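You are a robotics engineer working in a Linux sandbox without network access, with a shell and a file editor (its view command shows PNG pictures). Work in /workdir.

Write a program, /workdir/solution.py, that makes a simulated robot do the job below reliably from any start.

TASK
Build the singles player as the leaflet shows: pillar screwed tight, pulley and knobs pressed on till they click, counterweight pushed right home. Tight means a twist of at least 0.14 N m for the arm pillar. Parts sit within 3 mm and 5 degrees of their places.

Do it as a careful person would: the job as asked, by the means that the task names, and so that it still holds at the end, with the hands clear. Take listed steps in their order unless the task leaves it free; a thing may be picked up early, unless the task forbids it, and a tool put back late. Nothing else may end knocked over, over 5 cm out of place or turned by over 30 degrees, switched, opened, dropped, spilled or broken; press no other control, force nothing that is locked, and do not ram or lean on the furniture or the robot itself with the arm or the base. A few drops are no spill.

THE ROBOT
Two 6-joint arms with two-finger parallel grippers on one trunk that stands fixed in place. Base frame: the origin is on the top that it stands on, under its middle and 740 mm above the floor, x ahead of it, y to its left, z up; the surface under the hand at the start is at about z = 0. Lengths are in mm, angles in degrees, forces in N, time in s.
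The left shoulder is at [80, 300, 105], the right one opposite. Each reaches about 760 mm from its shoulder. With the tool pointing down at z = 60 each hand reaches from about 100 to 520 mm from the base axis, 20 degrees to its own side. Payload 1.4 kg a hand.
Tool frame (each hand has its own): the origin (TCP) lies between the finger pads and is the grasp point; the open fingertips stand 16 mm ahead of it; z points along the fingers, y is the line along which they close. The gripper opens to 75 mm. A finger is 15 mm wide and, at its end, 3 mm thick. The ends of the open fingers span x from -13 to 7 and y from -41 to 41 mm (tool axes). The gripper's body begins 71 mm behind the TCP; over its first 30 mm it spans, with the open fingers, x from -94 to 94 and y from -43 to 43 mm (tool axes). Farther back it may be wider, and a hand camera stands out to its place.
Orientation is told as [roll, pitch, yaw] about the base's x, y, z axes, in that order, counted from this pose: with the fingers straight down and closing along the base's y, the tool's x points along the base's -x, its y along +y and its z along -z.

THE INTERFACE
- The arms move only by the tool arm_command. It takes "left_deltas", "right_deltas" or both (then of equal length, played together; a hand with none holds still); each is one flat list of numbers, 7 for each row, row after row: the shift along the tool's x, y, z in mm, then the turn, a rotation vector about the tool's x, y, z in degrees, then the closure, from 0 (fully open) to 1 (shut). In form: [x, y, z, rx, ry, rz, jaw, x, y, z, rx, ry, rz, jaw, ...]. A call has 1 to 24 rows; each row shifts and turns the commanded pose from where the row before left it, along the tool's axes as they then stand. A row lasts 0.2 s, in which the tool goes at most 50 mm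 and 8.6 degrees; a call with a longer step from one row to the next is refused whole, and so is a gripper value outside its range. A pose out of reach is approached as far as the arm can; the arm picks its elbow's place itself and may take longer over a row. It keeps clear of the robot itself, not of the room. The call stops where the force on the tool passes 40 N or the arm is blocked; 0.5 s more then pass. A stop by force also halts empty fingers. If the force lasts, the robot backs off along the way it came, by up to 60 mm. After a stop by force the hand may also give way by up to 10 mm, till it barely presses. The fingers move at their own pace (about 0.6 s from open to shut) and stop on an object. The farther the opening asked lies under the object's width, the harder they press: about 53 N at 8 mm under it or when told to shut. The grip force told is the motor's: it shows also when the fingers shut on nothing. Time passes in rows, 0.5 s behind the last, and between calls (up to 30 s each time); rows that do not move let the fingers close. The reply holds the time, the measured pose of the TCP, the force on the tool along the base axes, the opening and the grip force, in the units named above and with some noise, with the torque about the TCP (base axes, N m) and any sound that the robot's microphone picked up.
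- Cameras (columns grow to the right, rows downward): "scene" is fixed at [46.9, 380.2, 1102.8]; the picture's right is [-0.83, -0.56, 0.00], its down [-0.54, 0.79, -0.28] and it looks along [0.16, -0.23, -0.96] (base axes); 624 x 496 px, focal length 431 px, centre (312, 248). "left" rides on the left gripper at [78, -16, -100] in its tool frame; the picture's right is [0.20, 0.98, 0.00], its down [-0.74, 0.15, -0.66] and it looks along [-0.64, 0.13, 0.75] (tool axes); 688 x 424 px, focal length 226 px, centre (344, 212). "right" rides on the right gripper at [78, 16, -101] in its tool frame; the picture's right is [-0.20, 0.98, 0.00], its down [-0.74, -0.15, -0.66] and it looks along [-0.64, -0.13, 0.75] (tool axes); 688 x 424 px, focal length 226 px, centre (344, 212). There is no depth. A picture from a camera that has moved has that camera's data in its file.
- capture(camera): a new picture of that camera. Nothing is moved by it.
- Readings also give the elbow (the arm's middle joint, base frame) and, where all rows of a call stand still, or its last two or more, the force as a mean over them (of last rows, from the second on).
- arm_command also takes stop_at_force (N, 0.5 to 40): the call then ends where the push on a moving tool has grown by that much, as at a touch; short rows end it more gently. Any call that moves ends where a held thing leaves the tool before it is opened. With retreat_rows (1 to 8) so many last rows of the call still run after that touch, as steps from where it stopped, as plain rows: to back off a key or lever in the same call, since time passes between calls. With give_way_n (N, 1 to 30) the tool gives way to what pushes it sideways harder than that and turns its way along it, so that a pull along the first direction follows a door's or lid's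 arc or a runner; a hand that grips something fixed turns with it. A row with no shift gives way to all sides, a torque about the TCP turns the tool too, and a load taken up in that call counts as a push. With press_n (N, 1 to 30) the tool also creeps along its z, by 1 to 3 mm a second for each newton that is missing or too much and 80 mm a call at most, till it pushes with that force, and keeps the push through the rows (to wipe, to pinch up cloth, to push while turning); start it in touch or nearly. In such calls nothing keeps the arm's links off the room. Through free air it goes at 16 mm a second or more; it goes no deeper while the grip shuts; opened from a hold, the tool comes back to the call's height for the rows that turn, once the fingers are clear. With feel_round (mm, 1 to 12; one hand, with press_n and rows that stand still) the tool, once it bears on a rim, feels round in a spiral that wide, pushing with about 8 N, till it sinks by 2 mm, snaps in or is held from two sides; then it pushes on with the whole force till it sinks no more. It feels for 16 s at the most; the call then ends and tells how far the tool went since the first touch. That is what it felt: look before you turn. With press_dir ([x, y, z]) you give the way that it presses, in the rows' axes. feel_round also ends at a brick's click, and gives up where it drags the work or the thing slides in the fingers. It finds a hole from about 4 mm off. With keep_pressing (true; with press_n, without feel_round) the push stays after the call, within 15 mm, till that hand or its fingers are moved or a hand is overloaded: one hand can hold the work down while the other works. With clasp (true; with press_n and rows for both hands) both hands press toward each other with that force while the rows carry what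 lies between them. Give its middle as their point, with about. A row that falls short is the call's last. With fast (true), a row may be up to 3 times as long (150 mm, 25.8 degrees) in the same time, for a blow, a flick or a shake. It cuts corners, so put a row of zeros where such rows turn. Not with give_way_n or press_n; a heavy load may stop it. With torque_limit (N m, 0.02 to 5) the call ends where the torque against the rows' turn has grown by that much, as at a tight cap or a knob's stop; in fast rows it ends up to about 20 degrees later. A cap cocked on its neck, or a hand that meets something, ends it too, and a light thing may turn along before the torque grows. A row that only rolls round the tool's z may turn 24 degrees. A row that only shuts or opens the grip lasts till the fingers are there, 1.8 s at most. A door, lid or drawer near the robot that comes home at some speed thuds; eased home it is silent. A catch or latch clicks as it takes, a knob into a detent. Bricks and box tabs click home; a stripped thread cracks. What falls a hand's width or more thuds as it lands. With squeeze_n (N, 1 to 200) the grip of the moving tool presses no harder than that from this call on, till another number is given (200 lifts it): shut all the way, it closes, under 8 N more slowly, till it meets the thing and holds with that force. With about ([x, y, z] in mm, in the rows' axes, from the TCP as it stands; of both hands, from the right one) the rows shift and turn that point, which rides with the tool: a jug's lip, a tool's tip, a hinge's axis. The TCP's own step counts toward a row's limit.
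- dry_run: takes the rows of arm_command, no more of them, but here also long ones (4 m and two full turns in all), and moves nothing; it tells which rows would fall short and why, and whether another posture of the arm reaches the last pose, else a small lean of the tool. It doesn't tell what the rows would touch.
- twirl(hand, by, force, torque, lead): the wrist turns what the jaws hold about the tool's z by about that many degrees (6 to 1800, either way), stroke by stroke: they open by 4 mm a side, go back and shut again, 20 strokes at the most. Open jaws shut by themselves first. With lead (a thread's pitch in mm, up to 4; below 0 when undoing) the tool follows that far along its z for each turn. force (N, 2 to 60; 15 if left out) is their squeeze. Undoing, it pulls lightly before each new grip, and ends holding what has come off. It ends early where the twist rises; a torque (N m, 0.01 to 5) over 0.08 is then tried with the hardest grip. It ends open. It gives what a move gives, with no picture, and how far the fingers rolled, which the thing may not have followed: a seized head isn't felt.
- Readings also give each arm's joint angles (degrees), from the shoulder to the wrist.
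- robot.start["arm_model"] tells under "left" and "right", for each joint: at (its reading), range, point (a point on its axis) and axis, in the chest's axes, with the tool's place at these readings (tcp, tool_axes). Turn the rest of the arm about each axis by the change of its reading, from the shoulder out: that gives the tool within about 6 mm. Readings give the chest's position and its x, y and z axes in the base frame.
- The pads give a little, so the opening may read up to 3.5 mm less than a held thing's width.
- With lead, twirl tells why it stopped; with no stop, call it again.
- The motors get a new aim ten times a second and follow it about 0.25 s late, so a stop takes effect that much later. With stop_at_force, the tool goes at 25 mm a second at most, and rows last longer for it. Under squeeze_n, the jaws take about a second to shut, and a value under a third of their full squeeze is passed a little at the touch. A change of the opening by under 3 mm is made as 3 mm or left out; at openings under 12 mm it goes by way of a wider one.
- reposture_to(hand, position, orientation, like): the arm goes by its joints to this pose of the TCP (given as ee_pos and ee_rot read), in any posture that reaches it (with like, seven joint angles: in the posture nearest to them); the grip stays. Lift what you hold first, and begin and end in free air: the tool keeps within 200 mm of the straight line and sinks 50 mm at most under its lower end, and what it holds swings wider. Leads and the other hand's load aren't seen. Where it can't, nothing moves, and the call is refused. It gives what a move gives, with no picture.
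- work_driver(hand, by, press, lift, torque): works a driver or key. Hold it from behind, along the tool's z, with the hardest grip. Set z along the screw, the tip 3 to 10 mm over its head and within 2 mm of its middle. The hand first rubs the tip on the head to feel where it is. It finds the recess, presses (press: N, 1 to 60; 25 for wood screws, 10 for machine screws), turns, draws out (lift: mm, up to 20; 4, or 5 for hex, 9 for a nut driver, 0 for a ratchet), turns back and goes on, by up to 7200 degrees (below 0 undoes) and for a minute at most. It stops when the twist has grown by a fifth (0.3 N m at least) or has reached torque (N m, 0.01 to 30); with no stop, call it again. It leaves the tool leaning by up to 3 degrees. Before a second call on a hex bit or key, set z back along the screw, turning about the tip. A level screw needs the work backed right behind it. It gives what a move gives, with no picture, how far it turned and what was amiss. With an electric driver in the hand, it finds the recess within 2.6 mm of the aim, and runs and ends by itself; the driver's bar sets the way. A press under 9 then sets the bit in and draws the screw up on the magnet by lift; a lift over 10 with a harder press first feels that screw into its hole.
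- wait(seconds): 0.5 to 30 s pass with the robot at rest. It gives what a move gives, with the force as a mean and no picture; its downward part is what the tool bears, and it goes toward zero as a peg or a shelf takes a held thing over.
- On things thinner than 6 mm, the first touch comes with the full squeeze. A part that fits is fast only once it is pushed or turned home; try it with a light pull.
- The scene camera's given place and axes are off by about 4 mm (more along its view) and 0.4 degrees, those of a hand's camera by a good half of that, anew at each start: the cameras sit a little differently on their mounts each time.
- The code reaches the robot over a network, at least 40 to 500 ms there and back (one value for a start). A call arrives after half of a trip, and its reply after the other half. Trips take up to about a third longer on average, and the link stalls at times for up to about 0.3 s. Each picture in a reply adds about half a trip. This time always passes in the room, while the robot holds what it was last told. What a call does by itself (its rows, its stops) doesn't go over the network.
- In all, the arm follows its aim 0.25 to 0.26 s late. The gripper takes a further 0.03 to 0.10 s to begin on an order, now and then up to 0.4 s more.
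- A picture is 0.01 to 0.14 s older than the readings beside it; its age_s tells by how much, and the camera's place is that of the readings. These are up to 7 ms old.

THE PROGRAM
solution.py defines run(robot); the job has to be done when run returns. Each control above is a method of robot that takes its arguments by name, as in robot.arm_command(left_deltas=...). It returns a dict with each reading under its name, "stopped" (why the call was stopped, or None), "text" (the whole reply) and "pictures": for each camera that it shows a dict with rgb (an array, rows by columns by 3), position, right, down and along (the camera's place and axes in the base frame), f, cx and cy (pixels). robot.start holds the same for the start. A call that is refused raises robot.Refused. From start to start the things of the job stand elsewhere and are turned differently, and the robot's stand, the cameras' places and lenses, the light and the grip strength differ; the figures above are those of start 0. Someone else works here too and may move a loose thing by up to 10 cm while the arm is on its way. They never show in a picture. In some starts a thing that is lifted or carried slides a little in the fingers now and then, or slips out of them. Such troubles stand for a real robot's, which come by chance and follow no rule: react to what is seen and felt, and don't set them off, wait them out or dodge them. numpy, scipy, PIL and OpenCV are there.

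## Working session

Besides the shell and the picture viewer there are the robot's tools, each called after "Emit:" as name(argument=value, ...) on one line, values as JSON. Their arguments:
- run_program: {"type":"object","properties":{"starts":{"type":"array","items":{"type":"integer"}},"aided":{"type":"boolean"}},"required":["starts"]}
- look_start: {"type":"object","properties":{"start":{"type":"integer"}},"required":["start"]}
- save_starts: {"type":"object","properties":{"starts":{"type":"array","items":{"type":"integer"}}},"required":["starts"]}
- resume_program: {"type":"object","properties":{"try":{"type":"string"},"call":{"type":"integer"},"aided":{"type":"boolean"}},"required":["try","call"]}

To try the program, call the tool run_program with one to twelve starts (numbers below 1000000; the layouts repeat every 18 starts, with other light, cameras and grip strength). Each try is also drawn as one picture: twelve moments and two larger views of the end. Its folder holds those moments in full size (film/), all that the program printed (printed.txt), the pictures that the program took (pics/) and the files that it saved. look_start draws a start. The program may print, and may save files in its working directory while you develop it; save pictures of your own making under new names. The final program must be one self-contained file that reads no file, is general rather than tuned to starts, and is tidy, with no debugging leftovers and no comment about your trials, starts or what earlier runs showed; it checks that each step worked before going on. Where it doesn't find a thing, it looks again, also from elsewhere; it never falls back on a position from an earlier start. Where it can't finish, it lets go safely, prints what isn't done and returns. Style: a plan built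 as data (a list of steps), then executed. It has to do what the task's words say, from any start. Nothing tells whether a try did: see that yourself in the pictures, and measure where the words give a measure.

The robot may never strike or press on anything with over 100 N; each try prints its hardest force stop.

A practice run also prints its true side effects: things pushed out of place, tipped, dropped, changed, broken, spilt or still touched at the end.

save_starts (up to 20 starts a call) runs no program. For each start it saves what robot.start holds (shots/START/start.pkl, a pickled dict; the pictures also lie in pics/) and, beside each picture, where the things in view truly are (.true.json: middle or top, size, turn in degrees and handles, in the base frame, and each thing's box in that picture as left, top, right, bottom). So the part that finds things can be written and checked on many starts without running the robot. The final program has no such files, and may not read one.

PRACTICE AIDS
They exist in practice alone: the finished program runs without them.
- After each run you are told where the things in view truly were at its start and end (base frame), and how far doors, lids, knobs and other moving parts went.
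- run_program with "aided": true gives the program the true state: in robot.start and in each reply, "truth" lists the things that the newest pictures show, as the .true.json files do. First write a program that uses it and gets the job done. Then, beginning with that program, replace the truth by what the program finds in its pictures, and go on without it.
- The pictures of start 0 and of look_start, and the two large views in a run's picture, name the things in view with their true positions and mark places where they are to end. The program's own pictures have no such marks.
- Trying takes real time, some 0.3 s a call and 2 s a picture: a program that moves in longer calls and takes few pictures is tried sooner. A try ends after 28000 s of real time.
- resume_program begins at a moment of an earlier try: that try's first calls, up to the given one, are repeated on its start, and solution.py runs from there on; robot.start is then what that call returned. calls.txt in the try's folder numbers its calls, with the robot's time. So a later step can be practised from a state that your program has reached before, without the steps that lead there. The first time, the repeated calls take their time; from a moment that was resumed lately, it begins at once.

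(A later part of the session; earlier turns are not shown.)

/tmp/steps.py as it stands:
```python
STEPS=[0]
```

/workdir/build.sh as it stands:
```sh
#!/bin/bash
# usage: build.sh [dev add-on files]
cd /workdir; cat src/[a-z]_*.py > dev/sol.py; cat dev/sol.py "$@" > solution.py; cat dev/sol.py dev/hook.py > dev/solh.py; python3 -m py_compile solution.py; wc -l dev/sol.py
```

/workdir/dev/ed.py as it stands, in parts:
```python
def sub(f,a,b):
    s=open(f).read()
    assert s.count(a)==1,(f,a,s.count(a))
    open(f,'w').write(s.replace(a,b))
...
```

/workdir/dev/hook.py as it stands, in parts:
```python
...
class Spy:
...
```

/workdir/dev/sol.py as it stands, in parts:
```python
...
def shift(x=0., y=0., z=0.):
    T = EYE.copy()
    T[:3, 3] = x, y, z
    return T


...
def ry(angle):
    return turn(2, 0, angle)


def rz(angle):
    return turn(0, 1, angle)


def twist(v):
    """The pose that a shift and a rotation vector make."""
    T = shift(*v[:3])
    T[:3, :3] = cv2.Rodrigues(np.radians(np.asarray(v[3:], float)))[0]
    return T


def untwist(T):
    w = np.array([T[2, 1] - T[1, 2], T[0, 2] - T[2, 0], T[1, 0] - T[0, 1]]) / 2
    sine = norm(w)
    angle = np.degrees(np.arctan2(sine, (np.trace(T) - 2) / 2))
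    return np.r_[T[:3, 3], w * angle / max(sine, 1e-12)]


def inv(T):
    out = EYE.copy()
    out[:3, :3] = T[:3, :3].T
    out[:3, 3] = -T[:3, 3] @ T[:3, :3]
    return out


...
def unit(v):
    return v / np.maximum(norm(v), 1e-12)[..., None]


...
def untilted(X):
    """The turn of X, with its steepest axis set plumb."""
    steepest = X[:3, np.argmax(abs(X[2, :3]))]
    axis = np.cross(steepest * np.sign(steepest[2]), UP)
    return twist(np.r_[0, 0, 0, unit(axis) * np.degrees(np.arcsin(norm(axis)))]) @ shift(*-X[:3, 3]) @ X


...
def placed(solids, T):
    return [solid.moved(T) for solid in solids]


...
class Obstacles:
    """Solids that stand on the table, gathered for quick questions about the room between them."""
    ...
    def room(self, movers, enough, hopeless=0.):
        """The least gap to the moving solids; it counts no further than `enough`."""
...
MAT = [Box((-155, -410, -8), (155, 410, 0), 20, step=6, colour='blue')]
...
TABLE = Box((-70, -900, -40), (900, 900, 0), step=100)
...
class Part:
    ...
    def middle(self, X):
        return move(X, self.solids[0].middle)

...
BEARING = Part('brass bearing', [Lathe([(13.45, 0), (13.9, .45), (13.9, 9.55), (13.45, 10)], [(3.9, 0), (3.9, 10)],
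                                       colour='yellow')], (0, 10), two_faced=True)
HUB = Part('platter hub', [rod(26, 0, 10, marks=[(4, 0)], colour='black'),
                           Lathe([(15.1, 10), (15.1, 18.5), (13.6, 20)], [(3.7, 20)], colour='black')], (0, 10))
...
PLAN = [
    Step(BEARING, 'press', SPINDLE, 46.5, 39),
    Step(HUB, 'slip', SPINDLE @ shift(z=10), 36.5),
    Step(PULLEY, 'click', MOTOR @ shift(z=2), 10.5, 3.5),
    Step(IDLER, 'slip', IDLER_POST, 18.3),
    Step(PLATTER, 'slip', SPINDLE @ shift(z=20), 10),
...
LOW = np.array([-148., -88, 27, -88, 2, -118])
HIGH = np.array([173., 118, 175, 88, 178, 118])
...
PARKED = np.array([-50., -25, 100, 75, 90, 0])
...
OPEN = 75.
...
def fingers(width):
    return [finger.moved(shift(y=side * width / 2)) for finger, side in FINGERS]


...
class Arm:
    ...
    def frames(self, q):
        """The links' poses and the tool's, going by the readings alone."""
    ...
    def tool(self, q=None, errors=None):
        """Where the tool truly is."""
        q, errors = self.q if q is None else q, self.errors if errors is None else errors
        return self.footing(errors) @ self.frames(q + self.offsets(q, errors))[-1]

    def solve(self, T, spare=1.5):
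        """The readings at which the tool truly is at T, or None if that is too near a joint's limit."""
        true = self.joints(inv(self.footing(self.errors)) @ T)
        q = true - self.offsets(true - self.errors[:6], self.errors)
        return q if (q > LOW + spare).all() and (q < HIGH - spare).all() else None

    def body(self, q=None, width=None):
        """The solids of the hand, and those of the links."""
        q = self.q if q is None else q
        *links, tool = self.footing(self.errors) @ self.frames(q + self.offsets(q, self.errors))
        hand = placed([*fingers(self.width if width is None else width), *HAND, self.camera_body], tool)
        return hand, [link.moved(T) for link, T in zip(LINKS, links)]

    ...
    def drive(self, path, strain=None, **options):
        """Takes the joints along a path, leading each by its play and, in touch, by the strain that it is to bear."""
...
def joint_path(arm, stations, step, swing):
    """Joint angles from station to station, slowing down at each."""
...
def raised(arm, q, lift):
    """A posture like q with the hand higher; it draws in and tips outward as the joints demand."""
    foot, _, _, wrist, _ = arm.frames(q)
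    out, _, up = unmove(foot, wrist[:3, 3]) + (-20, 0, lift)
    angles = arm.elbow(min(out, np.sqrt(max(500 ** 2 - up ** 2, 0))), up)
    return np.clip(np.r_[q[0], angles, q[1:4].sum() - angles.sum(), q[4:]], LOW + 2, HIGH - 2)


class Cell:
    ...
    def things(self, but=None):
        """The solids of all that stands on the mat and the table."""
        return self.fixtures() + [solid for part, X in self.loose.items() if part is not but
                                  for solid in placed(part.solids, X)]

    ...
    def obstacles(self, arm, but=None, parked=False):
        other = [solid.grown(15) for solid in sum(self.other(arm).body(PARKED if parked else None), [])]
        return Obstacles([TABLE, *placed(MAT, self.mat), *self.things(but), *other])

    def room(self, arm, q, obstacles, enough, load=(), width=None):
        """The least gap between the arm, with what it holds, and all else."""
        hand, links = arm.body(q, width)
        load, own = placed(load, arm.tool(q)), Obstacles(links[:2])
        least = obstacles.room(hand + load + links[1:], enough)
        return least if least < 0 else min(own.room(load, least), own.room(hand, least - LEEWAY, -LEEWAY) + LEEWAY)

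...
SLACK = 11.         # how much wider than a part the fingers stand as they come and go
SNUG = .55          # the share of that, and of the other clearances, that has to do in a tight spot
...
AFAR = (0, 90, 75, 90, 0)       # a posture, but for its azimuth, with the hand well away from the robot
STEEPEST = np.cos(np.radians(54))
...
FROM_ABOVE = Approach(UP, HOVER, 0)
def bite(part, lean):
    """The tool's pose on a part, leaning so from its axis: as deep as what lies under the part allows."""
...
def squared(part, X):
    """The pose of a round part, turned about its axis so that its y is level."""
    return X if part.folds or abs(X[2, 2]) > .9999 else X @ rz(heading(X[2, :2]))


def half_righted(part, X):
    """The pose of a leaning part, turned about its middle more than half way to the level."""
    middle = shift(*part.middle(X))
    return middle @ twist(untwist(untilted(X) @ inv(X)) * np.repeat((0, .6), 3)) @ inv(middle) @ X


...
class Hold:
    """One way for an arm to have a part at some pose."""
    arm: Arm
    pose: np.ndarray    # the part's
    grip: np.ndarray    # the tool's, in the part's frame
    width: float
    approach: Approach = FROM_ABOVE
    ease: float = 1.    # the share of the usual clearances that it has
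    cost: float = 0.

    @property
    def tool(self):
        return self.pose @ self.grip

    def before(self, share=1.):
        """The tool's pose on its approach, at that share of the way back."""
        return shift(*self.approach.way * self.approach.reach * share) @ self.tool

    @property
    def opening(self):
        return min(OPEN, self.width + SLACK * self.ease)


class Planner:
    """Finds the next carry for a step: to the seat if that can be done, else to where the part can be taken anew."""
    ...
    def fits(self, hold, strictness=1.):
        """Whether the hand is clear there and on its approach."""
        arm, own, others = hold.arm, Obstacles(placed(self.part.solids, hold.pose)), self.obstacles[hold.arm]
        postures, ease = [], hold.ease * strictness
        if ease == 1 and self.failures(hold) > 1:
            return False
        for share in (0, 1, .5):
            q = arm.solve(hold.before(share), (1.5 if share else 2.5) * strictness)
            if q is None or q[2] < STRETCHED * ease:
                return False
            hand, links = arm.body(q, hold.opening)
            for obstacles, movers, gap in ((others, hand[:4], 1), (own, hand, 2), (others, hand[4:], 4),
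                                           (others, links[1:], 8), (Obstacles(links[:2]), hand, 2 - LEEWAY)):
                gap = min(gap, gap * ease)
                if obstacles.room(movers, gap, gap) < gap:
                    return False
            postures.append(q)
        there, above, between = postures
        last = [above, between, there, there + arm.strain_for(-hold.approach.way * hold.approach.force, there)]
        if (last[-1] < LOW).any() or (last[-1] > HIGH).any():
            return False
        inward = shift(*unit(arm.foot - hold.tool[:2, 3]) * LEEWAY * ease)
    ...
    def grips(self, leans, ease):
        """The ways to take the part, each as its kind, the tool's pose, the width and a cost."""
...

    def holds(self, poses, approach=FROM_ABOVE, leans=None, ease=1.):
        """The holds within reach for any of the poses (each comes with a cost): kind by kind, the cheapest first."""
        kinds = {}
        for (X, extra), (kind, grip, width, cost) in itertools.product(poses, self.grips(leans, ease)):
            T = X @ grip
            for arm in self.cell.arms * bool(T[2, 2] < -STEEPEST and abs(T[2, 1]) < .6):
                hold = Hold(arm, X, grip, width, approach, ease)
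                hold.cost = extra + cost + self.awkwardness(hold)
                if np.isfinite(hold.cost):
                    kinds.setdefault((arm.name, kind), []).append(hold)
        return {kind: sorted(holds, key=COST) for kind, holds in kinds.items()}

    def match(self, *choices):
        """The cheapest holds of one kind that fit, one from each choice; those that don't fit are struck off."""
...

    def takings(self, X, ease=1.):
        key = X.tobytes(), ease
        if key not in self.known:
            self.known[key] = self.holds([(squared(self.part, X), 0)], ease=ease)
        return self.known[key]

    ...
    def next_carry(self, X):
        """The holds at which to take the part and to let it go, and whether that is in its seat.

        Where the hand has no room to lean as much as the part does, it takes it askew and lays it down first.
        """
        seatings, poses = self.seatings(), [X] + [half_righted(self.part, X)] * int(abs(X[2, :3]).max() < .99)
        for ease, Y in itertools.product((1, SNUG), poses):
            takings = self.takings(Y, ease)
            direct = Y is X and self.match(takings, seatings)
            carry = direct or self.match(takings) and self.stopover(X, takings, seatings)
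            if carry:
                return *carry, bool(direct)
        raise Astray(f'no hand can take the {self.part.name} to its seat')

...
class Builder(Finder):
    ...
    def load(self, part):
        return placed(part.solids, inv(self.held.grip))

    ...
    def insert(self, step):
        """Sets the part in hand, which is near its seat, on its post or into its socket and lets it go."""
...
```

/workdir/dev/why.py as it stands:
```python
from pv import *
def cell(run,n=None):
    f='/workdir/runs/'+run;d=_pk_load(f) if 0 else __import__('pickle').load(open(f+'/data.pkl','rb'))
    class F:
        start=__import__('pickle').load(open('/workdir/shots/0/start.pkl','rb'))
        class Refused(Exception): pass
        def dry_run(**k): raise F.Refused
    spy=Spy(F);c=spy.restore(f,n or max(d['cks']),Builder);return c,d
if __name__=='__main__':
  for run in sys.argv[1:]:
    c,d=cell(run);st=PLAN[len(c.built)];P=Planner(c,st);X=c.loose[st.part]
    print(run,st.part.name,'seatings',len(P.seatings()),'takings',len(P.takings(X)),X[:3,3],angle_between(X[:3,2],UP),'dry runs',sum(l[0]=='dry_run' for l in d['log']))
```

```bash
cd /workdir; export OMP_NUM_THREADS=1 OPENBLAS_NUM_THREADS=1; cat > dev/l6.py <<'EOF'
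from why import *
import pickle
c,d=cell('032_start165',109);st=PLAN[0];arm=c.arms[0]
X0=squared(BEARING,shift(140.4,356,9.6)@ry(-22)@shift(z=-5));c.loose[BEARING]=X0
P=Planner(c,st);O=P.obstacles[arm];out=[]
def part_level(part,X,share):
    m=part.middle(X)
    return shift(*m)@twist(np.r_[0,0,0,untwist(untilted(X)@inv(X))[3:]*share])@shift(*-m)@X
for share in (0,.3,.6):
  H=part_level(BEARING,X0,share)
  for aside in (0,-7,7):
    for side in np.arange(-180,180,15):
        for L in np.arange(-30,68,7.5):
            G=bite(BEARING,L)
            if G is None: continue
            T=H@rz(side)@G@shift(y=aside);w=27.8+9+2*abs(aside)
            if T[2,2]>-STEEPEST: continue
            q=arm.solve(T)
            if q is None: continue
            hand,links=arm.body(q,w)
            f=Obstacles(links[:1]).room(hand,30,-30)
            if f<-2: continue
            a,b=min(O.room(hand[:4],30,-30),O.room(arm.body(q,29)[0][:4],30,-30)),O.room(hand[4:],30,-30)
            if a>-2 and b>1: out.append(dict(share=share,aside=aside,side=side,L=L,T=T,w=w,fing=a,body=b,foot=f,upper=Obstacles(links[1:2]).room(hand,30,-30),q=q))
print(len(out));pickle.dump((arm.errors,out),open('/workdir/dev/l6.pkl','wb'))
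EOF
python3 dev/l6.py; cat > dev/probe3.py <<'EOF'

def run(robot):
    import pickle
    spy = Spy(robot); c = Builder(spy); arm = c.arms[0]
    arm.errors, cands = pickle.load(open('/workdir/dev/l6.pkl', 'rb'))
    arm.drive(joint_path(arm, [arm.q, raised(arm, arm.q, 90), np.r_[arm.q[0], AFAR], np.r_[-40, AFAR]], 36, 7))
    INS = (-50, -10, -5, 0, 3, 6, 10)
    for k in cands:
        T = k['T']; way = unit(arm.foot - T[:2, 3]); aims = [arm.aim]
        for h in (0, 21, 42):
            for i in INS:
                aims.append(arm.frames(np.clip(arm.solve(shift(*way * i, h) @ T, -np.inf), LOW + 1, HIGH - 1))[-1])
        rows = [[*untwist(inv(a) @ b), 1 - k['w'] / OPEN] for a, b in zip(aims, aims[1:])]
        try: k['text'] = robot.dry_run(left_deltas=np.ravel(rows).tolist())['text']
        except robot.Refused as e: k['text'] = 'REFUSED ' + str(e)
    pickle.dump(cands, open('l6.pkl', 'wb'))
EOF
./build.sh dev/hook.py dev/probe3.py
```

```text
42
2275 dev/sol.py
```

Emit:
run_program(starts=[165], aided=true)

```text
start 165: the program ran to its end; ended at 10 s after 44 calls; force stops 0; side effects: none; picture: runs/033_start165/film.png
truly, at the start (base frame, mm): walnut plinth middle [277.0, 135.0, 51.0], turned 167.0 degrees; brass bearing middle [141.0, 356.0, 10.0], turned -169.0 degrees; platter hub middle [216.0, 367.0, 18.0], turned -124.0 degrees; idler wheel middle [220.0, -204.0, 17.0], turned 6.0 degrees; spoked platter middle [401.0, 446.0, 13.0], turned -70.0 degrees; singles adapter middle [162.0, -80.0, 15.0], turned 154.0 degrees; arm rest middle [400.0, -235.0, 32.0], turned -90.0 degrees; tone arm middle [308.0, -89.0, 19.0], turned -90.0 degrees; counterweight middle [305.0, -165.0, 23.0], turned -90.0 degrees; motor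 pulley middle [138.0, 464.0, 8.0], turned 88.0 degrees; arm pillar middle [447.0, -153.0, 21.0], turned 72.0 degrees; speed knob middle [424.0, -271.0, 17.0], turned -89.0 degrees; volume knob middle [286.0, -288.0, 17.0], turned 103.0 degrees; blue work mat middle [305.0, 110.0, 7.0], turned -90.0 degrees; singles player leaflet middle [582.0, 97.0, 133.0], turned -89.0 degrees
truly, at the end (base frame, mm): walnut plinth middle [277.0, 135.0, 51.0], turned 167.0 degrees; idler wheel middle [220.0, -204.0, 17.0], turned 6.0 degrees; spoked platter middle [401.0, 446.0, 13.0], turned -70.0 degrees; singles adapter middle [162.0, -80.0, 15.0], turned 154.0 degrees; arm rest middle [400.0, -235.0, 32.0], turned -90.0 degrees; tone arm middle [308.0, -89.0, 19.0], turned -90.0 degrees; counterweight middle [305.0, -165.0, 23.0], turned -90.0 degrees; motor pulley middle [138.0, 464.0, 8.0], turned 88.0 degrees; arm pillar middle [447.0, -153.0, 21.0], turned 72.0 degrees; speed knob middle [424.0, -271.0, 17.0], turned -89.0 degrees; volume knob middle [286.0, -288.0, 17.0], turned 103.0 degrees; blue work mat middle [305.0, 110.0, 7.0], turned -90.0 degrees; singles player leaflet middle [582.0, 97.0, 133.0], turned -89.0 degrees
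```

```bash
cd /workdir; cat > dev/l7.py <<'EOF'
import pickle,re,sys,numpy as np
np.set_printoptions(suppress=True,precision=2,linewidth=200)
for k in pickle.load(open(sys.argv[1],'rb')):
    m=re.search(r'short: row ([\d, ]+)',k['text']);bad={int(x) for x in re.findall(r'\d+',m[1])} if m else set()
    s=' '.join(''.join('x' if h*7+i+1 in bad else '.' for i in range(7)) for h in range(3))
    print(k['share'],k['aside'],k['side'],k['L'],s,'fing %.1f body %.0f foot %.0f upper %.0f'%(k['fing'],k['body'],k['foot'],k['upper']),k['q'].round(0),k['text'][:40] if 'REF' in k['text'] else '')
EOF
python3 dev/l7.py runs/033_start165/l6.pkl
```

```text
0 0 30 45.0 ..xxxxx .....xx ....... fing 0.8 body 23 foot -0 upper -11 [-38.   5. 135.  67.  86. -16.] 
0 0 45 45.0 ..xxxxx ....xxx .....xx fing 0.2 body 12 foot 6 upper -8 [-48.   9. 134.  68.  81. -15.] 
0 -7 15 52.5 ....xxx ....... ....... fing -1.9 body 17 foot 5 upper -7 [-23.  10. 134.  68.  92. -14.] 
0 -7 30 45.0 ..xxxxx ....xxx ....... fing 0.8 body 24 foot -0 upper -11 [-36.   5. 135.  67.  85. -15.] 
0 -7 45 45.0 ..xxxxx ....xxx ......x fing 0.3 body 13 foot 6 upper -8 [-46.   8. 134.  68.  80. -14.] 
0 7 30 45.0 ...xxxx ......x ....... fing 0.3 body 21 foot 0 upper -10 [-39.   6. 135.  66.  87. -18.] 
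0 7 45 45.0 ...xxxx .....xx ....xxx fing -2.0 body 10 foot 6 upper -8 [-50.   9. 134.  67.  82. -17.] 
0.3 0 45 37.5 .xxxxxx ...xxxx .....xx fing 1.8 body 21 foot 1 upper -10 [-46.   5. 136.  66.  83. -10.] 
0.3 0 60 37.5 .xxxxxx ...xxxx ...xxxx fing 2.0 body 12 foot 1 upper -10 [-56.   7. 136.  66.  79.  -7.] 
0.3 0 105 15.0 xxxxxxx xxxxxxx xxxxxxx fing 0.7 body 29 foot -1 upper -6 [-84. -19. 152.  60.  72.  13.] 
0.3 0 105 22.5 xxxxxxx xxxxxxx xxxxxxx fing -1.6 body 21 foot -0 upper -6 [-86.  -8. 149.  61.  71.   9.] 
0.3 -7 45 37.5 .xxxxxx ...xxxx ....xxx fing 1.2 body 22 foot 1 upper -9 [-44.   5. 136.  66.  82.  -9.] 
0.3 -7 60 37.5 ..xxxxx ...xxxx ....xxx fing 2.0 body 13 foot 3 upper -9 [-54.   7. 136.  66.  78.  -6.] 
0.3 -7 90 30.0 .xxxxxx xxxxxxx xxxxxxx fing 0.8 body 13 foot 2 upper -11 [-75.   1. 142.  63.  71.   3.] 
0.3 -7 105 15.0 .xxxxxx xxxxxxx xxxxxxx fing 0.7 body 30 foot 2 upper -0 [-82. -19. 151.  60.  71.  16.] 
0.3 -7 105 22.5 .xxxxxx xxxxxxx xxxxxxx fing -1.6 body 23 foot 7 upper -2 [-84.  -8. 148.  61.  70.  11.] 
0.3 7 45 37.5 .xxxxxx ...xxxx ....xxx fing 0.4 body 19 foot 1 upper -11 [-48.   5. 136.  66.  84. -12.] 
0.6 0 45 37.5 ...xxxx .....xx .....xx fing -1.0 body 15 foot 11 upper -2 [-43.  10. 133.  68.  86.  -5.] 
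0.6 0 60 37.5 ....xxx ...xxxx ...xxxx fing 0.5 body 10 foot 11 upper -4 [-53.  11. 134.  67.  82.  -2.] 
0.6 0 75 30.0 .xxxxxx .xxxxxx .xxxxxx fing 0.7 body 15 foot 2 upper -10 [-63.   2. 139.  64.  79.   4.] 
0.6 0 90 7.5 .xxxxxx xxxxxxx xxxxxxx fing 0.7 body 30 foot 2 upper -1 [-66. -28. 151.  60.  81.  20.] 
0.6 0 90 15.0 .xxxxxx xxxxxxx xxxxxxx fing 0.6 body 30 foot 4 upper -1 [-69. -18. 148.  60.  79.  15.] 
0.6 0 90 22.5 .xxxxxx xxxxxxx xxxxxxx fing 0.6 body 27 foot 5 upper -2 [-71.  -8. 145.  62.  77.  12.] 
0.6 0 90 30.0 .xxxxxx xxxxxxx xxxxxxx fing 0.6 body 13 foot 8 upper -4 [-72.   1. 142.  63.  76.   9.] 
0.6 0 90 37.5 .xxxxxx xxxxxxx xxxxxxx fing -1.0 body 3 foot 12 upper -4 [-73.  10. 138.  66.  75.   6.] 
0.6 0 105 15.0 .xxxxxx xxxxxxx xxxxxxx fing 0.4 body 30 foot 1 upper 6 [-77. -20. 150.  61.  77.  22.] 
0.6 0 105 22.5 .xxxxxx xxxxxxx xxxxxxx fing 0.3 body 27 foot 8 upper 5 [-80. -10. 148.  61.  75.  17.] 
0.6 0 105 30.0 .xxxxxx xxxxxxx xxxxxxx fing -1.4 body 14 foot 12 upper 4 [-82.  -0. 145.  63.  73.  13.] 
0.6 -7 15 37.5 ..xxxxx .....xx ....... fing -1.9 body 18 foot 3 upper -9 [-22.   7. 135.  67.  93. -11.] 
0.6 -7 60 30.0 ...xxxx ....xxx ....xxx fing 1.5 body 21 foot 1 upper -10 [-51.   2. 138.  65.  81.   1.] 
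0.6 -7 60 37.5 ......x .....xx ....xxx fing -1.3 body 11 foot 12 upper -2 [-51.  10. 134.  68.  81.  -0.] 
0.6 -7 75 22.5 .xxxxxx ..xxxxx ...xxxx fing 1.7 body 28 foot 1 upper -7 [-60.  -7. 143.  62.  79.   8.] 
0.6 -7 75 30.0 ..xxxxx ..xxxxx ...xxxx fing 1.7 body 15 foot 6 upper -7 [-61.   2. 139.  64.  78.   6.] 
0.6 -7 90 7.5 .xxxxxx xxxxxxx ..xxxxx fing 1.8 body 30 foot 6 upper 5 [-63. -28. 151.  59.  81.  22.] 
0.6 -7 90 15.0 .xxxxxx xxxxxxx ..xxxxx fing 1.7 body 30 foot 11 upper 4 [-67. -18. 148.  60.  78.  18.] 
0.6 -7 90 22.5 .xxxxxx xxxxxxx ..xxxxx fing 1.6 body 27 foot 12 upper 3 [-69.  -8. 145.  61.  76.  14.] 
0.6 -7 90 30.0 .xxxxxx xxxxxxx ..xxxxx fing 1.7 body 13 foot 14 upper 2 [-70.   1. 141.  63.  75.  10.] 
0.6 -7 105 15.0 .xxxxxx xxxxxxx .xxxxxx fing 1.4 body 30 foot 4 upper 11 [-75. -19. 150.  60.  76.  24.] 
0.6 -7 105 22.5 .xxxxxx xxxxxxx .xxxxxx fing 1.4 body 27 foot 9 upper 10 [-78.  -9. 147.  61.  74.  19.] 
0.6 -7 105 30.0 .xxxxxx xxxxxxx xxxxxxx fing -1.4 body 14 foot 12 upper 8 [-80.   0. 144.  62.  72.  15.] 
0.6 -7 120 22.5 .xxxxxx xxxxxxx xxxxxxx fing -0.4 body 20 foot 1 upper 12 [-87. -12. 150.  61.  72.  25.] 
0.6 7 45 37.5 ...xxxx .....xx ....xxx fing -1.0 body 14 foot 10 upper -3 [-45.  10. 133.  68.  87.  -7.] 
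```

```bash
cd /workdir; export OMP_NUM_THREADS=1 OPENBLAS_NUM_THREADS=1; cat > dev/l8.py <<'EOF'
from why import *
import pickle
c,d=cell('032_start165',109);st=PLAN[0];arm=c.arms[1]
X0=squared(BEARING,shift(140.4,356,9.6)@ry(-22)@shift(z=-5));c.loose[BEARING]=X0
if len(sys.argv)>1: X0=shift(126,349,0)
O=Obstacles([TABLE,*placed(MAT,c.mat),*c.things(BEARING)]);oh,ol=c.arms[0].body(PARKED);OA=Obstacles(oh+ol)
def part_level(part,X,share):
    m=part.middle(X)
    return shift(*m)@twist(np.r_[0,0,0,untwist(untilted(X)@inv(X))[3:]*share])@shift(*-m)@X
for share in (0,.6):
  H=part_level(BEARING,X0,share)
  for side in np.arange(-180,180,15):
        for L in np.arange(-60,68,7.5):
            G=bite(BEARING,L)
            if G is None: continue
            T=H@rz(side)@G;w=27.8+9
            if T[2,2]>-STEEPEST: continue
            q=arm.solve(T)
            if q is None: continue
            hand,links=arm.body(q,w)
            a,b,l,f=O.room(hand[:4],30,-30),O.room(hand[4:],30,-30),O.room(links[1:],30,-30),OA.room(hand+links,40,-30)
            if f>-10 and a>-6: print(share,side,L,T[2,:3].round(2),'fing %.1f body %.0f links %.0f other %.0f'%(a,b,l,f),q.round(0),arm.solve(shift(z=42)@T))
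EOF
python3 dev/l8.py
```

```text
(no output)
```

```bash
cd /workdir; export OMP_NUM_THREADS=1 OPENBLAS_NUM_THREADS=1; sed -i 's/if f>-10 and a>-6: print/if True: print/' dev/l8.py; python3 dev/l8.py | head -50
```

```text
(no output)
```

```bash
cd /workdir; export OMP_NUM_THREADS=1 OPENBLAS_NUM_THREADS=1; cat > dev/l6.py <<'EOF'
from why import *
import pickle
c,d=cell('032_start165',109);st=PLAN[0];arm=c.arms[0]
X0=squared(BEARING,shift(140.4,356,9.6)@ry(-22)@shift(z=-5));c.loose[BEARING]=X0
hub=Obstacles(placed(HUB.solids,c.loose.pop(HUB)))
P=Planner(c,st);O=P.obstacles[arm];out=[]
def part_level(part,X,share):
    m=part.middle(X)
    return shift(*m)@twist(np.r_[0,0,0,untwist(untilted(X)@inv(X))[3:]*share])@shift(*-m)@X
for share in (0,.6):
  H=part_level(BEARING,X0,share)
  for aside in (0,-10,-18,18):
    for side in np.arange(-180,180,15):
        for L in np.arange(-30,68,7.5):
            G=bite(BEARING,L)
            if G is None: continue
            T=H@rz(side)@G@shift(y=aside);w=min(75,27.8+11+2*abs(aside))
            if T[2,2]>-STEEPEST: continue
            q=arm.solve(T)
            if q is None: continue
            hand,links=arm.body(q,w);shut=arm.body(q,29)[0]
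            f=Obstacles(links[:1]).room(hand,30,-30)
            if f<-2: continue
            a,b=min(O.room(hand[:4],30,-30),O.room(shut[:4],30,-30)),O.room(hand[4:],30,-30)
            if a>-2 and b>1: out.append(dict(share=share,aside=aside,side=side,L=L,T=T,w=w,fing=a,body=b,foot=f,upper=Obstacles(links[1:2]).room(hand,30,-30),q=q,hub=hub.room(hand+shut,30,-30)))
print(len(out));pickle.dump((arm.errors,out),open('/workdir/dev/l6.pkl','wb'))
EOF
python3 dev/l6.py; sed -i "s/upper %.0f'%(k\['fing'\],k\['body'\],k\['foot'\],k\['upper'\])/upper %.0f hub %.0f'%(k['fing'],k['body'],k['foot'],k['upper'],k['hub']),k['T'][2,:2]/" dev/l7.py
```

```text
81
```

Emit:
run_program(starts=[165], aided=true)

```text
start 165: the program ran to its end; ended at 13 s after 83 calls; force stops 0; side effects: none; picture: runs/034_start165/film.png
truly, at the start (base frame, mm): walnut plinth middle [277.0, 135.0, 51.0], turned 167.0 degrees; brass bearing middle [141.0, 356.0, 10.0], turned -169.0 degrees; platter hub middle [216.0, 367.0, 18.0], turned -124.0 degrees; idler wheel middle [220.0, -204.0, 17.0], turned 6.0 degrees; spoked platter middle [401.0, 446.0, 13.0], turned -70.0 degrees; singles adapter middle [162.0, -80.0, 15.0], turned 154.0 degrees; arm rest middle [400.0, -235.0, 32.0], turned -90.0 degrees; tone arm middle [308.0, -89.0, 19.0], turned -90.0 degrees; counterweight middle [305.0, -165.0, 23.0], turned -90.0 degrees; motor pulley middle [138.0, 464.0, 8.0], turned 88.0 degrees; arm pillar middle [447.0, -153.0, 21.0], turned 72.0 degrees; speed knob middle [424.0, -271.0, 17.0], turned -89.0 degrees; volume knob middle [286.0, -288.0, 17.0], turned 103.0 degrees; blue work mat middle [305.0, 110.0, 7.0], turned -90.0 degrees; singles player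 leaflet middle [582.0, 97.0, 133.0], turned -89.0 degrees
truly, at the end (base frame, mm): walnut plinth middle [277.0, 135.0, 51.0], turned 167.0 degrees; idler wheel middle [220.0, -204.0, 17.0], turned 6.0 degrees; spoked platter middle [401.0, 446.0, 13.0], turned -70.0 degrees; singles adapter middle [162.0, -80.0, 15.0], turned 154.0 degrees; arm rest middle [400.0, -235.0, 32.0], turned -90.0 degrees; tone arm middle [308.0, -89.0, 19.0], turned -90.0 degrees; counterweight middle [305.0, -165.0, 23.0], turned -90.0 degrees; motor pulley middle [138.0, 464.0, 8.0], turned 88.0 degrees; arm pillar middle [447.0, -153.0, 21.0], turned 72.0 degrees; speed knob middle [424.0, -271.0, 17.0], turned -89.0 degrees; volume knob middle [286.0, -288.0, 17.0], turned 103.0 degrees; blue work mat middle [305.0, 110.0, 7.0], turned -90.0 degrees; singles player leaflet middle [582.0, 97.0, 133.0], turned -89.0 degrees
```

```bash
cd /workdir; python3 dev/l7.py runs/034_start165/l6.pkl | grep -v " .xxxxxx .xxxxxx\| .xxxxxx xxxxxxx\| xxxxxxx xxxxxxx"
```

```text
0 0 0 52.5 ..xxxxx .....xx ....... fing 0.5 body 23 foot -1 upper -13 hub -5 [0.51 0.  ] [-14.   7. 136.  67.  99. -15.] 
0 0 15 52.5 .....xx ....... ....... fing -0.3 body 16 foot 6 upper -6 hub -5 [ 0.52 -0.1 ] [-25.  10. 133.  68.  93. -16.] 
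0 0 30 45.0 ..xxxxx .....xx ....... fing 0.6 body 23 foot -0 upper -11 hub 3 [ 0.43 -0.19] [-38.   5. 135.  67.  86. -16.] 
0 0 30 52.5 ......x ....... ....... fing -1.8 body 7 foot 12 upper -1 hub -5 [ 0.54 -0.19] [-36.  13. 131.  69.  87. -16.] 
0 0 45 45.0 ..xxxxx ....xxx .....xx fing 0.1 body 12 foot 6 upper -8 hub 4 [ 0.47 -0.26] [-48.   9. 134.  68.  81. -15.] 
0 -10 15 52.5 ...xxxx ......x ....... fing -0.2 body 17 foot 6 upper -7 hub -2 [ 0.52 -0.1 ] [-23.   9. 134.  68.  91. -13.] 
0 -10 30 45.0 ..xxxxx ....xxx ......x fing 0.6 body 24 foot -0 upper -11 hub 3 [ 0.43 -0.19] [-35.   4. 135.  67.  85. -14.] 
0 -10 30 52.5 .....xx ....... ....... fing -1.8 body 9 foot 13 upper -2 hub -4 [ 0.54 -0.19] [-34.  13. 132.  70.  86. -14.] 
0 -10 45 45.0 ..xxxxx ....xxx ......x fing 0.1 body 14 foot 6 upper -8 hub 3 [ 0.47 -0.26] [-46.   8. 134.  68.  80. -13.] 
0 -18 15 52.5 ...xxxx ......x ....... fing -0.2 body 18 foot 5 upper -8 hub -6 [ 0.52 -0.1 ] [-20.   9. 134.  68.  90. -12.] 
0 -18 30 45.0 .xxxxxx ...xxxx ......x fing 0.6 body 26 foot -0 upper -11 hub 4 [ 0.43 -0.19] [-33.   4. 135.  67.  84. -12.] 
0 -18 30 52.5 .....xx ....... ....... fing -1.8 body 11 foot 12 upper -2 hub -3 [ 0.54 -0.19] [-32.  12. 132.  70.  85. -12.] 
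0 -18 45 45.0 ..xxxxx ....xxx ......x fing 0.1 body 16 foot 6 upper -7 hub 3 [ 0.47 -0.26] [-44.   8. 134.  68.  79. -11.] 
0 18 -15 52.5 ....xxx ....... ....... fing -0.7 body 18 foot 2 upper -12 hub -4 [0.52 0.1 ] [ -7.   5. 137.  65. 107. -19.] 
0 18 0 52.5 ......x ....... ....... fing 0.5 body 23 foot 7 upper -7 hub -5 [0.51 0.  ] [-18.   8. 135.  66. 101. -19.] 
0 18 15 45.0 ...xxxx ......x ....... fing 0.6 body 30 foot -1 upper -9 hub 3 [ 0.4 -0.1] [-31.   3. 136.  65.  94. -21.] 
0.6 0 0 45.0 ......x ....... ....... fing -0.4 body 11 foot 8 upper -6 hub -8 [0.59 0.  ] [-13.  14. 133.  69.  99. -14.] 
0.6 0 15 37.5 ...xxxx ......x ....... fing -0.2 body 23 foot 3 upper -9 hub -3 [ 0.48 -0.04] [-24.   7. 135.  67.  94. -12.] 
0.6 0 30 37.5 ...xxxx ......x ....... fing -0.1 body 20 foot 9 upper -4 hub -5 [ 0.5  -0.08] [-34.   9. 133.  67.  90.  -9.] 
0.6 0 45 37.5 ...xxxx .....xx .....xx fing 0.3 body 15 foot 11 upper -2 hub -2 [ 0.52 -0.11] [-43.  10. 133.  68.  86.  -5.] 
0.6 0 60 37.5 ....xxx ...xxxx ...xxxx fing 0.4 body 10 foot 11 upper -4 hub 4 [ 0.54 -0.13] [-53.  11. 134.  67.  82.  -2.] 
0.6 -10 0 45.0 ....xxx ......x ....... fing -0.4 body 11 foot 7 upper -7 hub -10 [0.59 0.  ] [-10.  13. 133.  69.  98. -12.] 
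0.6 -10 15 37.5 ..xxxxx .....xx ......x fing -0.2 body 24 foot 3 upper -9 hub -1 [ 0.48 -0.04] [-21.   7. 135.  67.  93. -10.] 
0.6 -10 30 37.5 ...xxxx .....xx ......x fing 0.5 body 20 foot 10 upper -4 hub -4 [ 0.5  -0.08] [-31.   9. 134.  68.  89.  -7.] 
0.6 -10 45 37.5 ....xxx ......x ....... fing 1.0 body 16 foot 11 upper -1 hub -6 [ 0.52 -0.11] [-41.  10. 133.  68.  85.  -3.] 
0.6 -10 60 30.0 ...xxxx .....xx .....xx fing 1.9 body 23 foot 2 upper -9 hub -1 [ 0.43 -0.13] [-50.   2. 138.  65.  81.   2.] 
0.6 -10 60 37.5 ......x .....xx .....xx fing 0.4 body 11 foot 13 upper -2 hub -5 [ 0.54 -0.13] [-51.  10. 134.  68.  81.   0.] 
0.6 -10 75 15.0 .xxxxxx ..xxxxx ...xxxx fing 2.2 body 30 foot -0 upper -4 hub 4 [ 0.22 -0.15] [-57. -17. 146.  60.  80.  12.] 
0.6 -10 75 22.5 ..xxxxx ..xxxxx ...xxxx fing 2.1 body 28 foot 3 upper -5 hub 2 [ 0.34 -0.15] [-59.  -7. 142.  62.  79.   9.] 
0.6 -10 75 30.0 ..xxxxx ...xxxx ....xxx fing 2.2 body 15 foot 9 upper -5 hub 1 [ 0.46 -0.15] [-60.   2. 139.  64.  78.   7.] 
0.6 -18 0 45.0 ...xxxx .....xx ......x fing -0.4 body 11 foot 7 upper -8 hub -10 [0.59 0.  ] [ -8.  13. 134.  69.  97. -10.] 
0.6 -18 15 37.5 ..xxxxx ....xxx .....xx fing 0.1 body 24 foot 3 upper -9 hub -4 [ 0.48 -0.04] [-19.   7. 135.  67.  92.  -8.] 
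0.6 -18 30 37.5 ...xxxx .....xx ......x fing 0.2 body 21 foot 9 upper -3 hub -3 [ 0.5  -0.08] [-29.   8. 134.  68.  88.  -5.] 
0.6 -18 45 30.0 ..xxxxx ....xxx ....... fing 1.3 body 30 foot -1 upper -8 hub 0 [ 0.4  -0.11] [-39.   1. 137.  65.  84.  -0.] 
0.6 -18 45 37.5 .....xx ....... ....... fing 0.3 body 17 foot 12 upper -0 hub -6 [ 0.52 -0.11] [-39.  10. 133.  68.  84.  -1.] 
0.6 -18 60 22.5 ....xxx ....... ....... fing 1.9 body 30 foot -2 upper -11 hub -0 [ 0.31 -0.13] [-47.  -7. 141.  62.  81.   6.] 
0.6 -18 60 30.0 ......x ....... ....... fing 1.0 body 23 foot 6 upper -8 hub -4 [ 0.43 -0.13] [-48.   2. 137.  64.  80.   4.] 
0.6 -18 60 37.5 ....... ....... ....... fing 0.4 body 12 foot 15 upper 0 hub -5 [ 0.54 -0.13] [-49.  10. 133.  68.  80.   2.] 
0.6 -18 75 0.0 .xxxxxx ....xxx .....xx fing 3.0 body 30 foot 4 upper 4 hub 0 [-0.04 -0.15] [-48. -36. 152.  57.  85.  24.] 
0.6 -18 75 7.5 .xxxxxx ....xxx ....... fing 3.3 body 30 foot 6 upper 3 hub -0 [ 0.09 -0.15] [-52. -26. 149.  58.  82.  19.] 
0.6 -18 75 15.0 ..xxxxx ....xxx ......x fing 2.8 body 30 foot 7 upper 2 hub -1 [ 0.22 -0.15] [-55. -16. 146.  59.  80.  15.] 
0.6 -18 75 22.5 ...xxxx ....xxx ......x fing 2.7 body 29 foot 10 upper 1 hub -4 [ 0.34 -0.15] [-56.  -7. 142.  61.  78.  12.] 
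0.6 -18 75 30.0 ...xxxx .....xx ......x fing 1.8 body 15 foot 14 upper 0 hub -5 [ 0.46 -0.15] [-58.   2. 138.  64.  77.   9.] 
0.6 -18 90 7.5 .xxxxxx ...xxxx ...xxxx fing 3.1 body 30 foot 6 upper 12 hub -3 [ 0.13 -0.15] [-59. -26. 150.  58.  80.  26.] 
0.6 -18 90 15.0 .xxxxxx ...xxxx ......x fing 3.0 body 30 foot 11 upper 11 hub -3 [ 0.26 -0.15] [-63. -17. 147.  59.  77.  21.] 
0.6 -18 90 22.5 .xxxxxx ...xxxx ......x fing 2.9 body 27 foot 13 upper 11 hub -3 [ 0.38 -0.15] [-65.  -7. 144.  61.  75.  17.] 
0.6 -18 90 30.0 .xxxxxx ...xxxx ......x fing 2.1 body 14 foot 14 upper 9 hub -3 [ 0.49 -0.15] [-67.   2. 140.  63.  74.  13.] 
0.6 -18 105 15.0 .xxxxxx ..xxxxx ..xxxxx fing 2.9 body 30 foot 3 upper 17 hub -3 [ 0.29 -0.15] [-71. -18. 149.  59.  76.  28.] 
0.6 18 -30 15.0 ...xxxx ..xxxxx ..xxxxx fing 1.4 body 24 foot 3 upper 4 hub 8 [0.13 0.08] [ -9. -25. 149.  59.  99. -42.] 
0.6 18 -30 22.5 ....xxx ...xxxx ....xxx fing 1.4 body 11 foot 8 upper -0 hub 5 [0.26 0.08] [ -4. -17. 147.  60. 103. -36.] 
0.6 18 -30 30.0 ....... ......x ......x fing 0.6 body 7 foot 7 upper -3 hub -0 [0.38 0.08] [ -1.  -8. 144.  61. 106. -31.] 
0.6 18 -30 37.5 ....... ....... ....... fing 0.2 body 4 foot 8 upper -6 hub -6 [0.5  0.08] [  2.   1. 141.  63. 108. -26.] 
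0.6 18 -15 7.5 ..xxxxx ..xxxxx ...xxxx fing 0.4 body 30 foot -0 upper 1 hub 14 [-0.02  0.04] [-23. -31. 150.  58.  93. -41.] 
0.6 18 -15 15.0 .....xx ....xxx .....xx fing 0.3 body 30 foot -1 upper -7 hub 11 [0.11 0.04] [-17. -22. 147.  59.  97. -35.] 
0.6 18 -15 22.5 ......x ....... ......x fing 0.2 body 30 foot -1 upper -9 hub 9 [0.24 0.04] [-14. -13. 144.  60. 100. -31.] 
0.6 18 -15 30.0 .....xx ....... ....... fing 0.2 body 30 foot 1 upper -10 hub 2 [0.37 0.04] [-11.  -5. 141.  62. 103. -27.] 
0.6 18 -15 37.5 ......x ....... ....... fing 0.1 body 24 foot 6 upper -8 hub -4 [0.48 0.04] [ -8.   4. 138.  64. 105. -23.] 
0.6 18 0 37.5 .....xx ....... ....... fing 0.4 body 26 foot 5 upper -9 hub -3 [0.48 0.  ] [-19.   6. 135.  66. 101. -20.] 
0.6 18 0 45.0 ....... ....... ....... fing -0.4 body 11 foot 17 upper -1 hub -6 [0.59 0.  ] [-17.  14. 132.  69. 102. -17.] 
0.6 18 15 37.5 .....xx ....... ....... fing -0.2 body 23 foot 7 upper -5 hub -4 [ 0.48 -0.04] [-28.   8. 134.  67.  96. -16.] 
0.6 18 30 37.5 .....xx ....... ....... fing 0.2 body 18 foot 10 upper -4 hub -5 [ 0.5  -0.08] [-38.   9. 133.  67.  92. -13.] 
```

```bash
cd /workdir; export OMP_NUM_THREADS=1 OPENBLAS_NUM_THREADS=1; cat > /tmp/e.py <<'EOF'
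import sys; sys.path.insert(0,'/workdir/dev')
from ed import *
sub(G,'''def half_righted(part, X):
    """The pose of a leaning part, turned about its middle more than half way to the level."""
    middle = shift(*part.middle(X))
    return middle @ twist(untwist(untilted(X) @ inv(X)) * np.repeat((0, .6), 3)) @ inv(middle) @ X
''','''def swept(part, X, across, by):
    """The part's pose after level fingers, closing about along `across`, have pushed it that far and squared it up."""
    middle, level = shift(*part.middle(X)), unit(across * (1, 1, 0))
    return middle @ twist(np.r_[level * by, np.degrees(np.cross(across, level))]) @ inv(middle) @ X
''')
sub(G,'''    ease: float = 1.    # the share of the usual clearances that it has
''','''    ease: float = 1.    # the share of the usual clearances that it has
    sweep: float = 0.   # how far the fingers, as they shut, push the part to that pose
''')
sub(G,"return min(OPEN, self.width + SLACK * self.ease)","return min(OPEN, self.width + SLACK * self.ease + 2 * abs(self.sweep))")
sub(G,'''    def holds(self, poses, approach=FROM_ABOVE, leans=None, ease=1.):
        """The holds within reach for any of the poses (each comes with a cost): kind by kind, the cheapest first."""
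        kinds = {}
        for (X, extra), (kind, grip, width, cost) in itertools.product(poses, self.grips(leans, ease)):
            T = X @ grip
            for arm in self.cell.arms * bool(T[2, 2] < -STEEPEST and abs(T[2, 1]) < .6):
                hold = Hold(arm, X, grip, width, approach, ease)
''','''    def holds(self, poses, approach=FROM_ABOVE, leans=None, ease=1., asides=(0,)):
        """The holds within reach for any of the poses (each comes with a cost): kind by kind, the cheapest first.

        With an aside of 1 or -1 the fingers stand wide open, and the part lies next to one of them.
        """
        kinds = {}
        for (X, extra), (kind, grip, width, cost), aside in itertools.product(poses, self.grips(leans, ease), asides):
            across, sweep = X[:3, :3] @ grip[:3, 1], aside * (OPEN - width - SLACK * ease) / 2
            if aside:
                X, cost = swept(self.part, X, across, sweep), cost + 5 * abs(across[2])
            for arm in self.cell.arms * bool(X[2] @ grip[:, 2] < -STEEPEST and abs(across[2]) < .6):
                hold = Hold(arm, X, grip, width, approach, ease, sweep)
''')
sub(G,'''    def takings(self, X, ease=1.):
        key = X.tobytes(), ease
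        if key not in self.known:
            self.known[key] = self.holds([(squared(self.part, X), 0)], ease=ease)
''','''    def takings(self, X, ease=1., asides=(0,)):
        key = X.tobytes(), ease, asides
        if key not in self.known:
            self.known[key] = self.holds([(squared(self.part, X), 0)], ease=ease, asides=asides)
''')
sub(G,'''        Where the hand has no room to lean as much as the part does, it takes it askew and lays it down first.
        """
        seatings, poses = self.seatings(), [X] + [half_righted(self.part, X)] * int(abs(X[2, :3]).max() < .99)
        for ease, Y in itertools.product((1, SNUG), poses):
            takings = self.takings(Y, ease)
            direct = Y is X and self.match(takings, seatings)
''','''        Where the hand has no room right over the part, the fingers sweep it out, and it is laid down first.
        """
        seatings = self.seatings()
        for ease, asides in ((1, (0,)), (SNUG, (0,)), (SNUG, (1, -1))):
            takings = self.takings(X, ease, asides)
            direct = not any(asides) and self.match(takings, seatings)
''')
sub(G,'''            hand, links = arm.body(q, hold.opening)
            for obstacles, movers, gap in ((others, hand[:4], 1), (own, hand, 2), (others, hand[4:], 4),
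''','''            hand, links = arm.body(q, hold.opening)
            shut = placed(fingers(hold.width), arm.tool(q)) if hold.sweep else []
            for obstacles, movers, gap in ((others, hand[:4] + shut, 1), (own, hand, 2), (others, hand[4:], 4),
''')
EOF
python3 /tmp/e.py; ./build.sh dev/hook.py dev/log.py /tmp/steps.py; python3 dev/lint.py dev/sol.py; cat > dev/l5.py <<'EOF'
from why import *
c,d=cell(sys.argv[1],int(sys.argv[2]));st=PLAN[0];X=c.loose[BEARING];arm=c.arms[0]
c.park=lambda arm:None
P=Planner(c,st);arm.allows=lambda *a:True
for kind,hs in P.takings(X,SNUG,(1,-1)).items():
    for h in hs:
        if P.fits(h):
            hand,links=h.arm.body(h.arm.solve(h.tool),h.opening);O=P.obstacles[arm]
            print(kind,round(h.sweep),round(h.cost,2),h.tool[2,:3],h.arm.solve(h.tool).round(0),O.room(hand[:4],30),'foot',round(Obstacles(links[:1]).room(hand,30,-30)))
EOF
python3 dev/l5.py 032_start165 109
```

```text
2282 dev/sol.py
undefined set()
unused ['_']
attributes never set ['LEVELS', 'PITCH']
long lines []
('left', (np.float64(-15.0), 0)) -21 1.19 [ 0.05 -0.   -1.  ] [-63. -34. 152.  63.  89.  72.] 1.8979808153097526 foot -2
('left', (np.float64(-7.5), 0)) -21 1.58 [ 0.13 -0.   -0.99] [-64. -28. 150.  61.  86.  56.] 0.6308206568118351 foot 0
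('left', (np.float64(7.5), 0)) -21 1.89 [ 0.03 -0.01 -1.  ] [-36. -24. 147.  58.  91.  22.] 0.7442430943544274 foot 9
('left', (np.float64(15.0), 0)) 21 0.16 [-0.09 -0.   -1.  ] [-31. -33. 150.  58.  88. -48.] 0.7502609178611479 foot 3
('left', (np.float64(15.0), 0)) 21 1.07 [-0.05  0.   -1.  ] [-20. -32. 150.  60.  89. -66.] 0.8205521223595067 foot -1
('left', (np.float64(22.5), 0)) 21 0.2 [ 0.04 -0.   -1.  ] [-24. -25. 148.  59.  93. -41.] 1.4839814344877187 foot 6
('left', (np.float64(22.5), 0)) 21 0.67 [ 0.05  0.   -1.  ] [-19. -26. 148.  59.  94. -50.] 1.4324274145389886 foot 5
('left', (np.float64(22.5), 0)) 21 1.14 [ 0.08  0.   -1.  ] [-11. -27. 149.  60.  95. -57.] 1.294476928869079 foot 2
('left', (np.float64(30.0), 0)) 21 0.33 [ 0.17 -0.   -0.99] [-19. -17. 145.  60.  97. -36.] 1.2739227838140366 foot 6
('left', (np.float64(30.0), 0)) 21 0.81 [ 0.18  0.   -0.98] [-13. -18. 146.  60.  98. -43.] 1.2274896828208348 foot 9
('left', (np.float64(37.5), 0)) 21 0.53 [ 0.29 -0.   -0.96] [-16.  -9. 142.  62. 100. -31.] 1.1213552613374311 foot 6
('left', (np.float64(37.5), 0)) 21 1.01 [ 0.3   0.   -0.95] [ -8. -10. 143.  61. 102. -38.] 1.0752742718041937 foot 13
('left', (np.float64(45.0), 0)) 21 0.81 [ 0.42 -0.   -0.91] [-13.  -0. 139.  64. 102. -28.] 0.9776208913187823 foot 7
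('left', (np.float64(-22.5), 0)) -21 1.14 [-0.08 -0.   -1.  ] [-51. -36. 151.  64.  96.  84.] 2.0440555898088064 foot -2
('left', (np.float64(-30.0), 0)) -21 1.22 [-0.21 -0.   -0.98] [-39. -35. 150.  67. 104.  96.] 2.019711922530945 foot -2
('left', (np.float64(-37.5), 0)) -21 1.6 [-0.34 -0.   -0.94] [-27. -31. 149.  69. 110. 109.] 1.5466508874698377 foot -2
```

```bash
cd /workdir; printf "STEPS=[0]\nCAP=110\n" > /tmp/steps.py; ./build.sh dev/hook.py dev/log.py /tmp/steps.py
```

```text
2282 dev/sol.py
```

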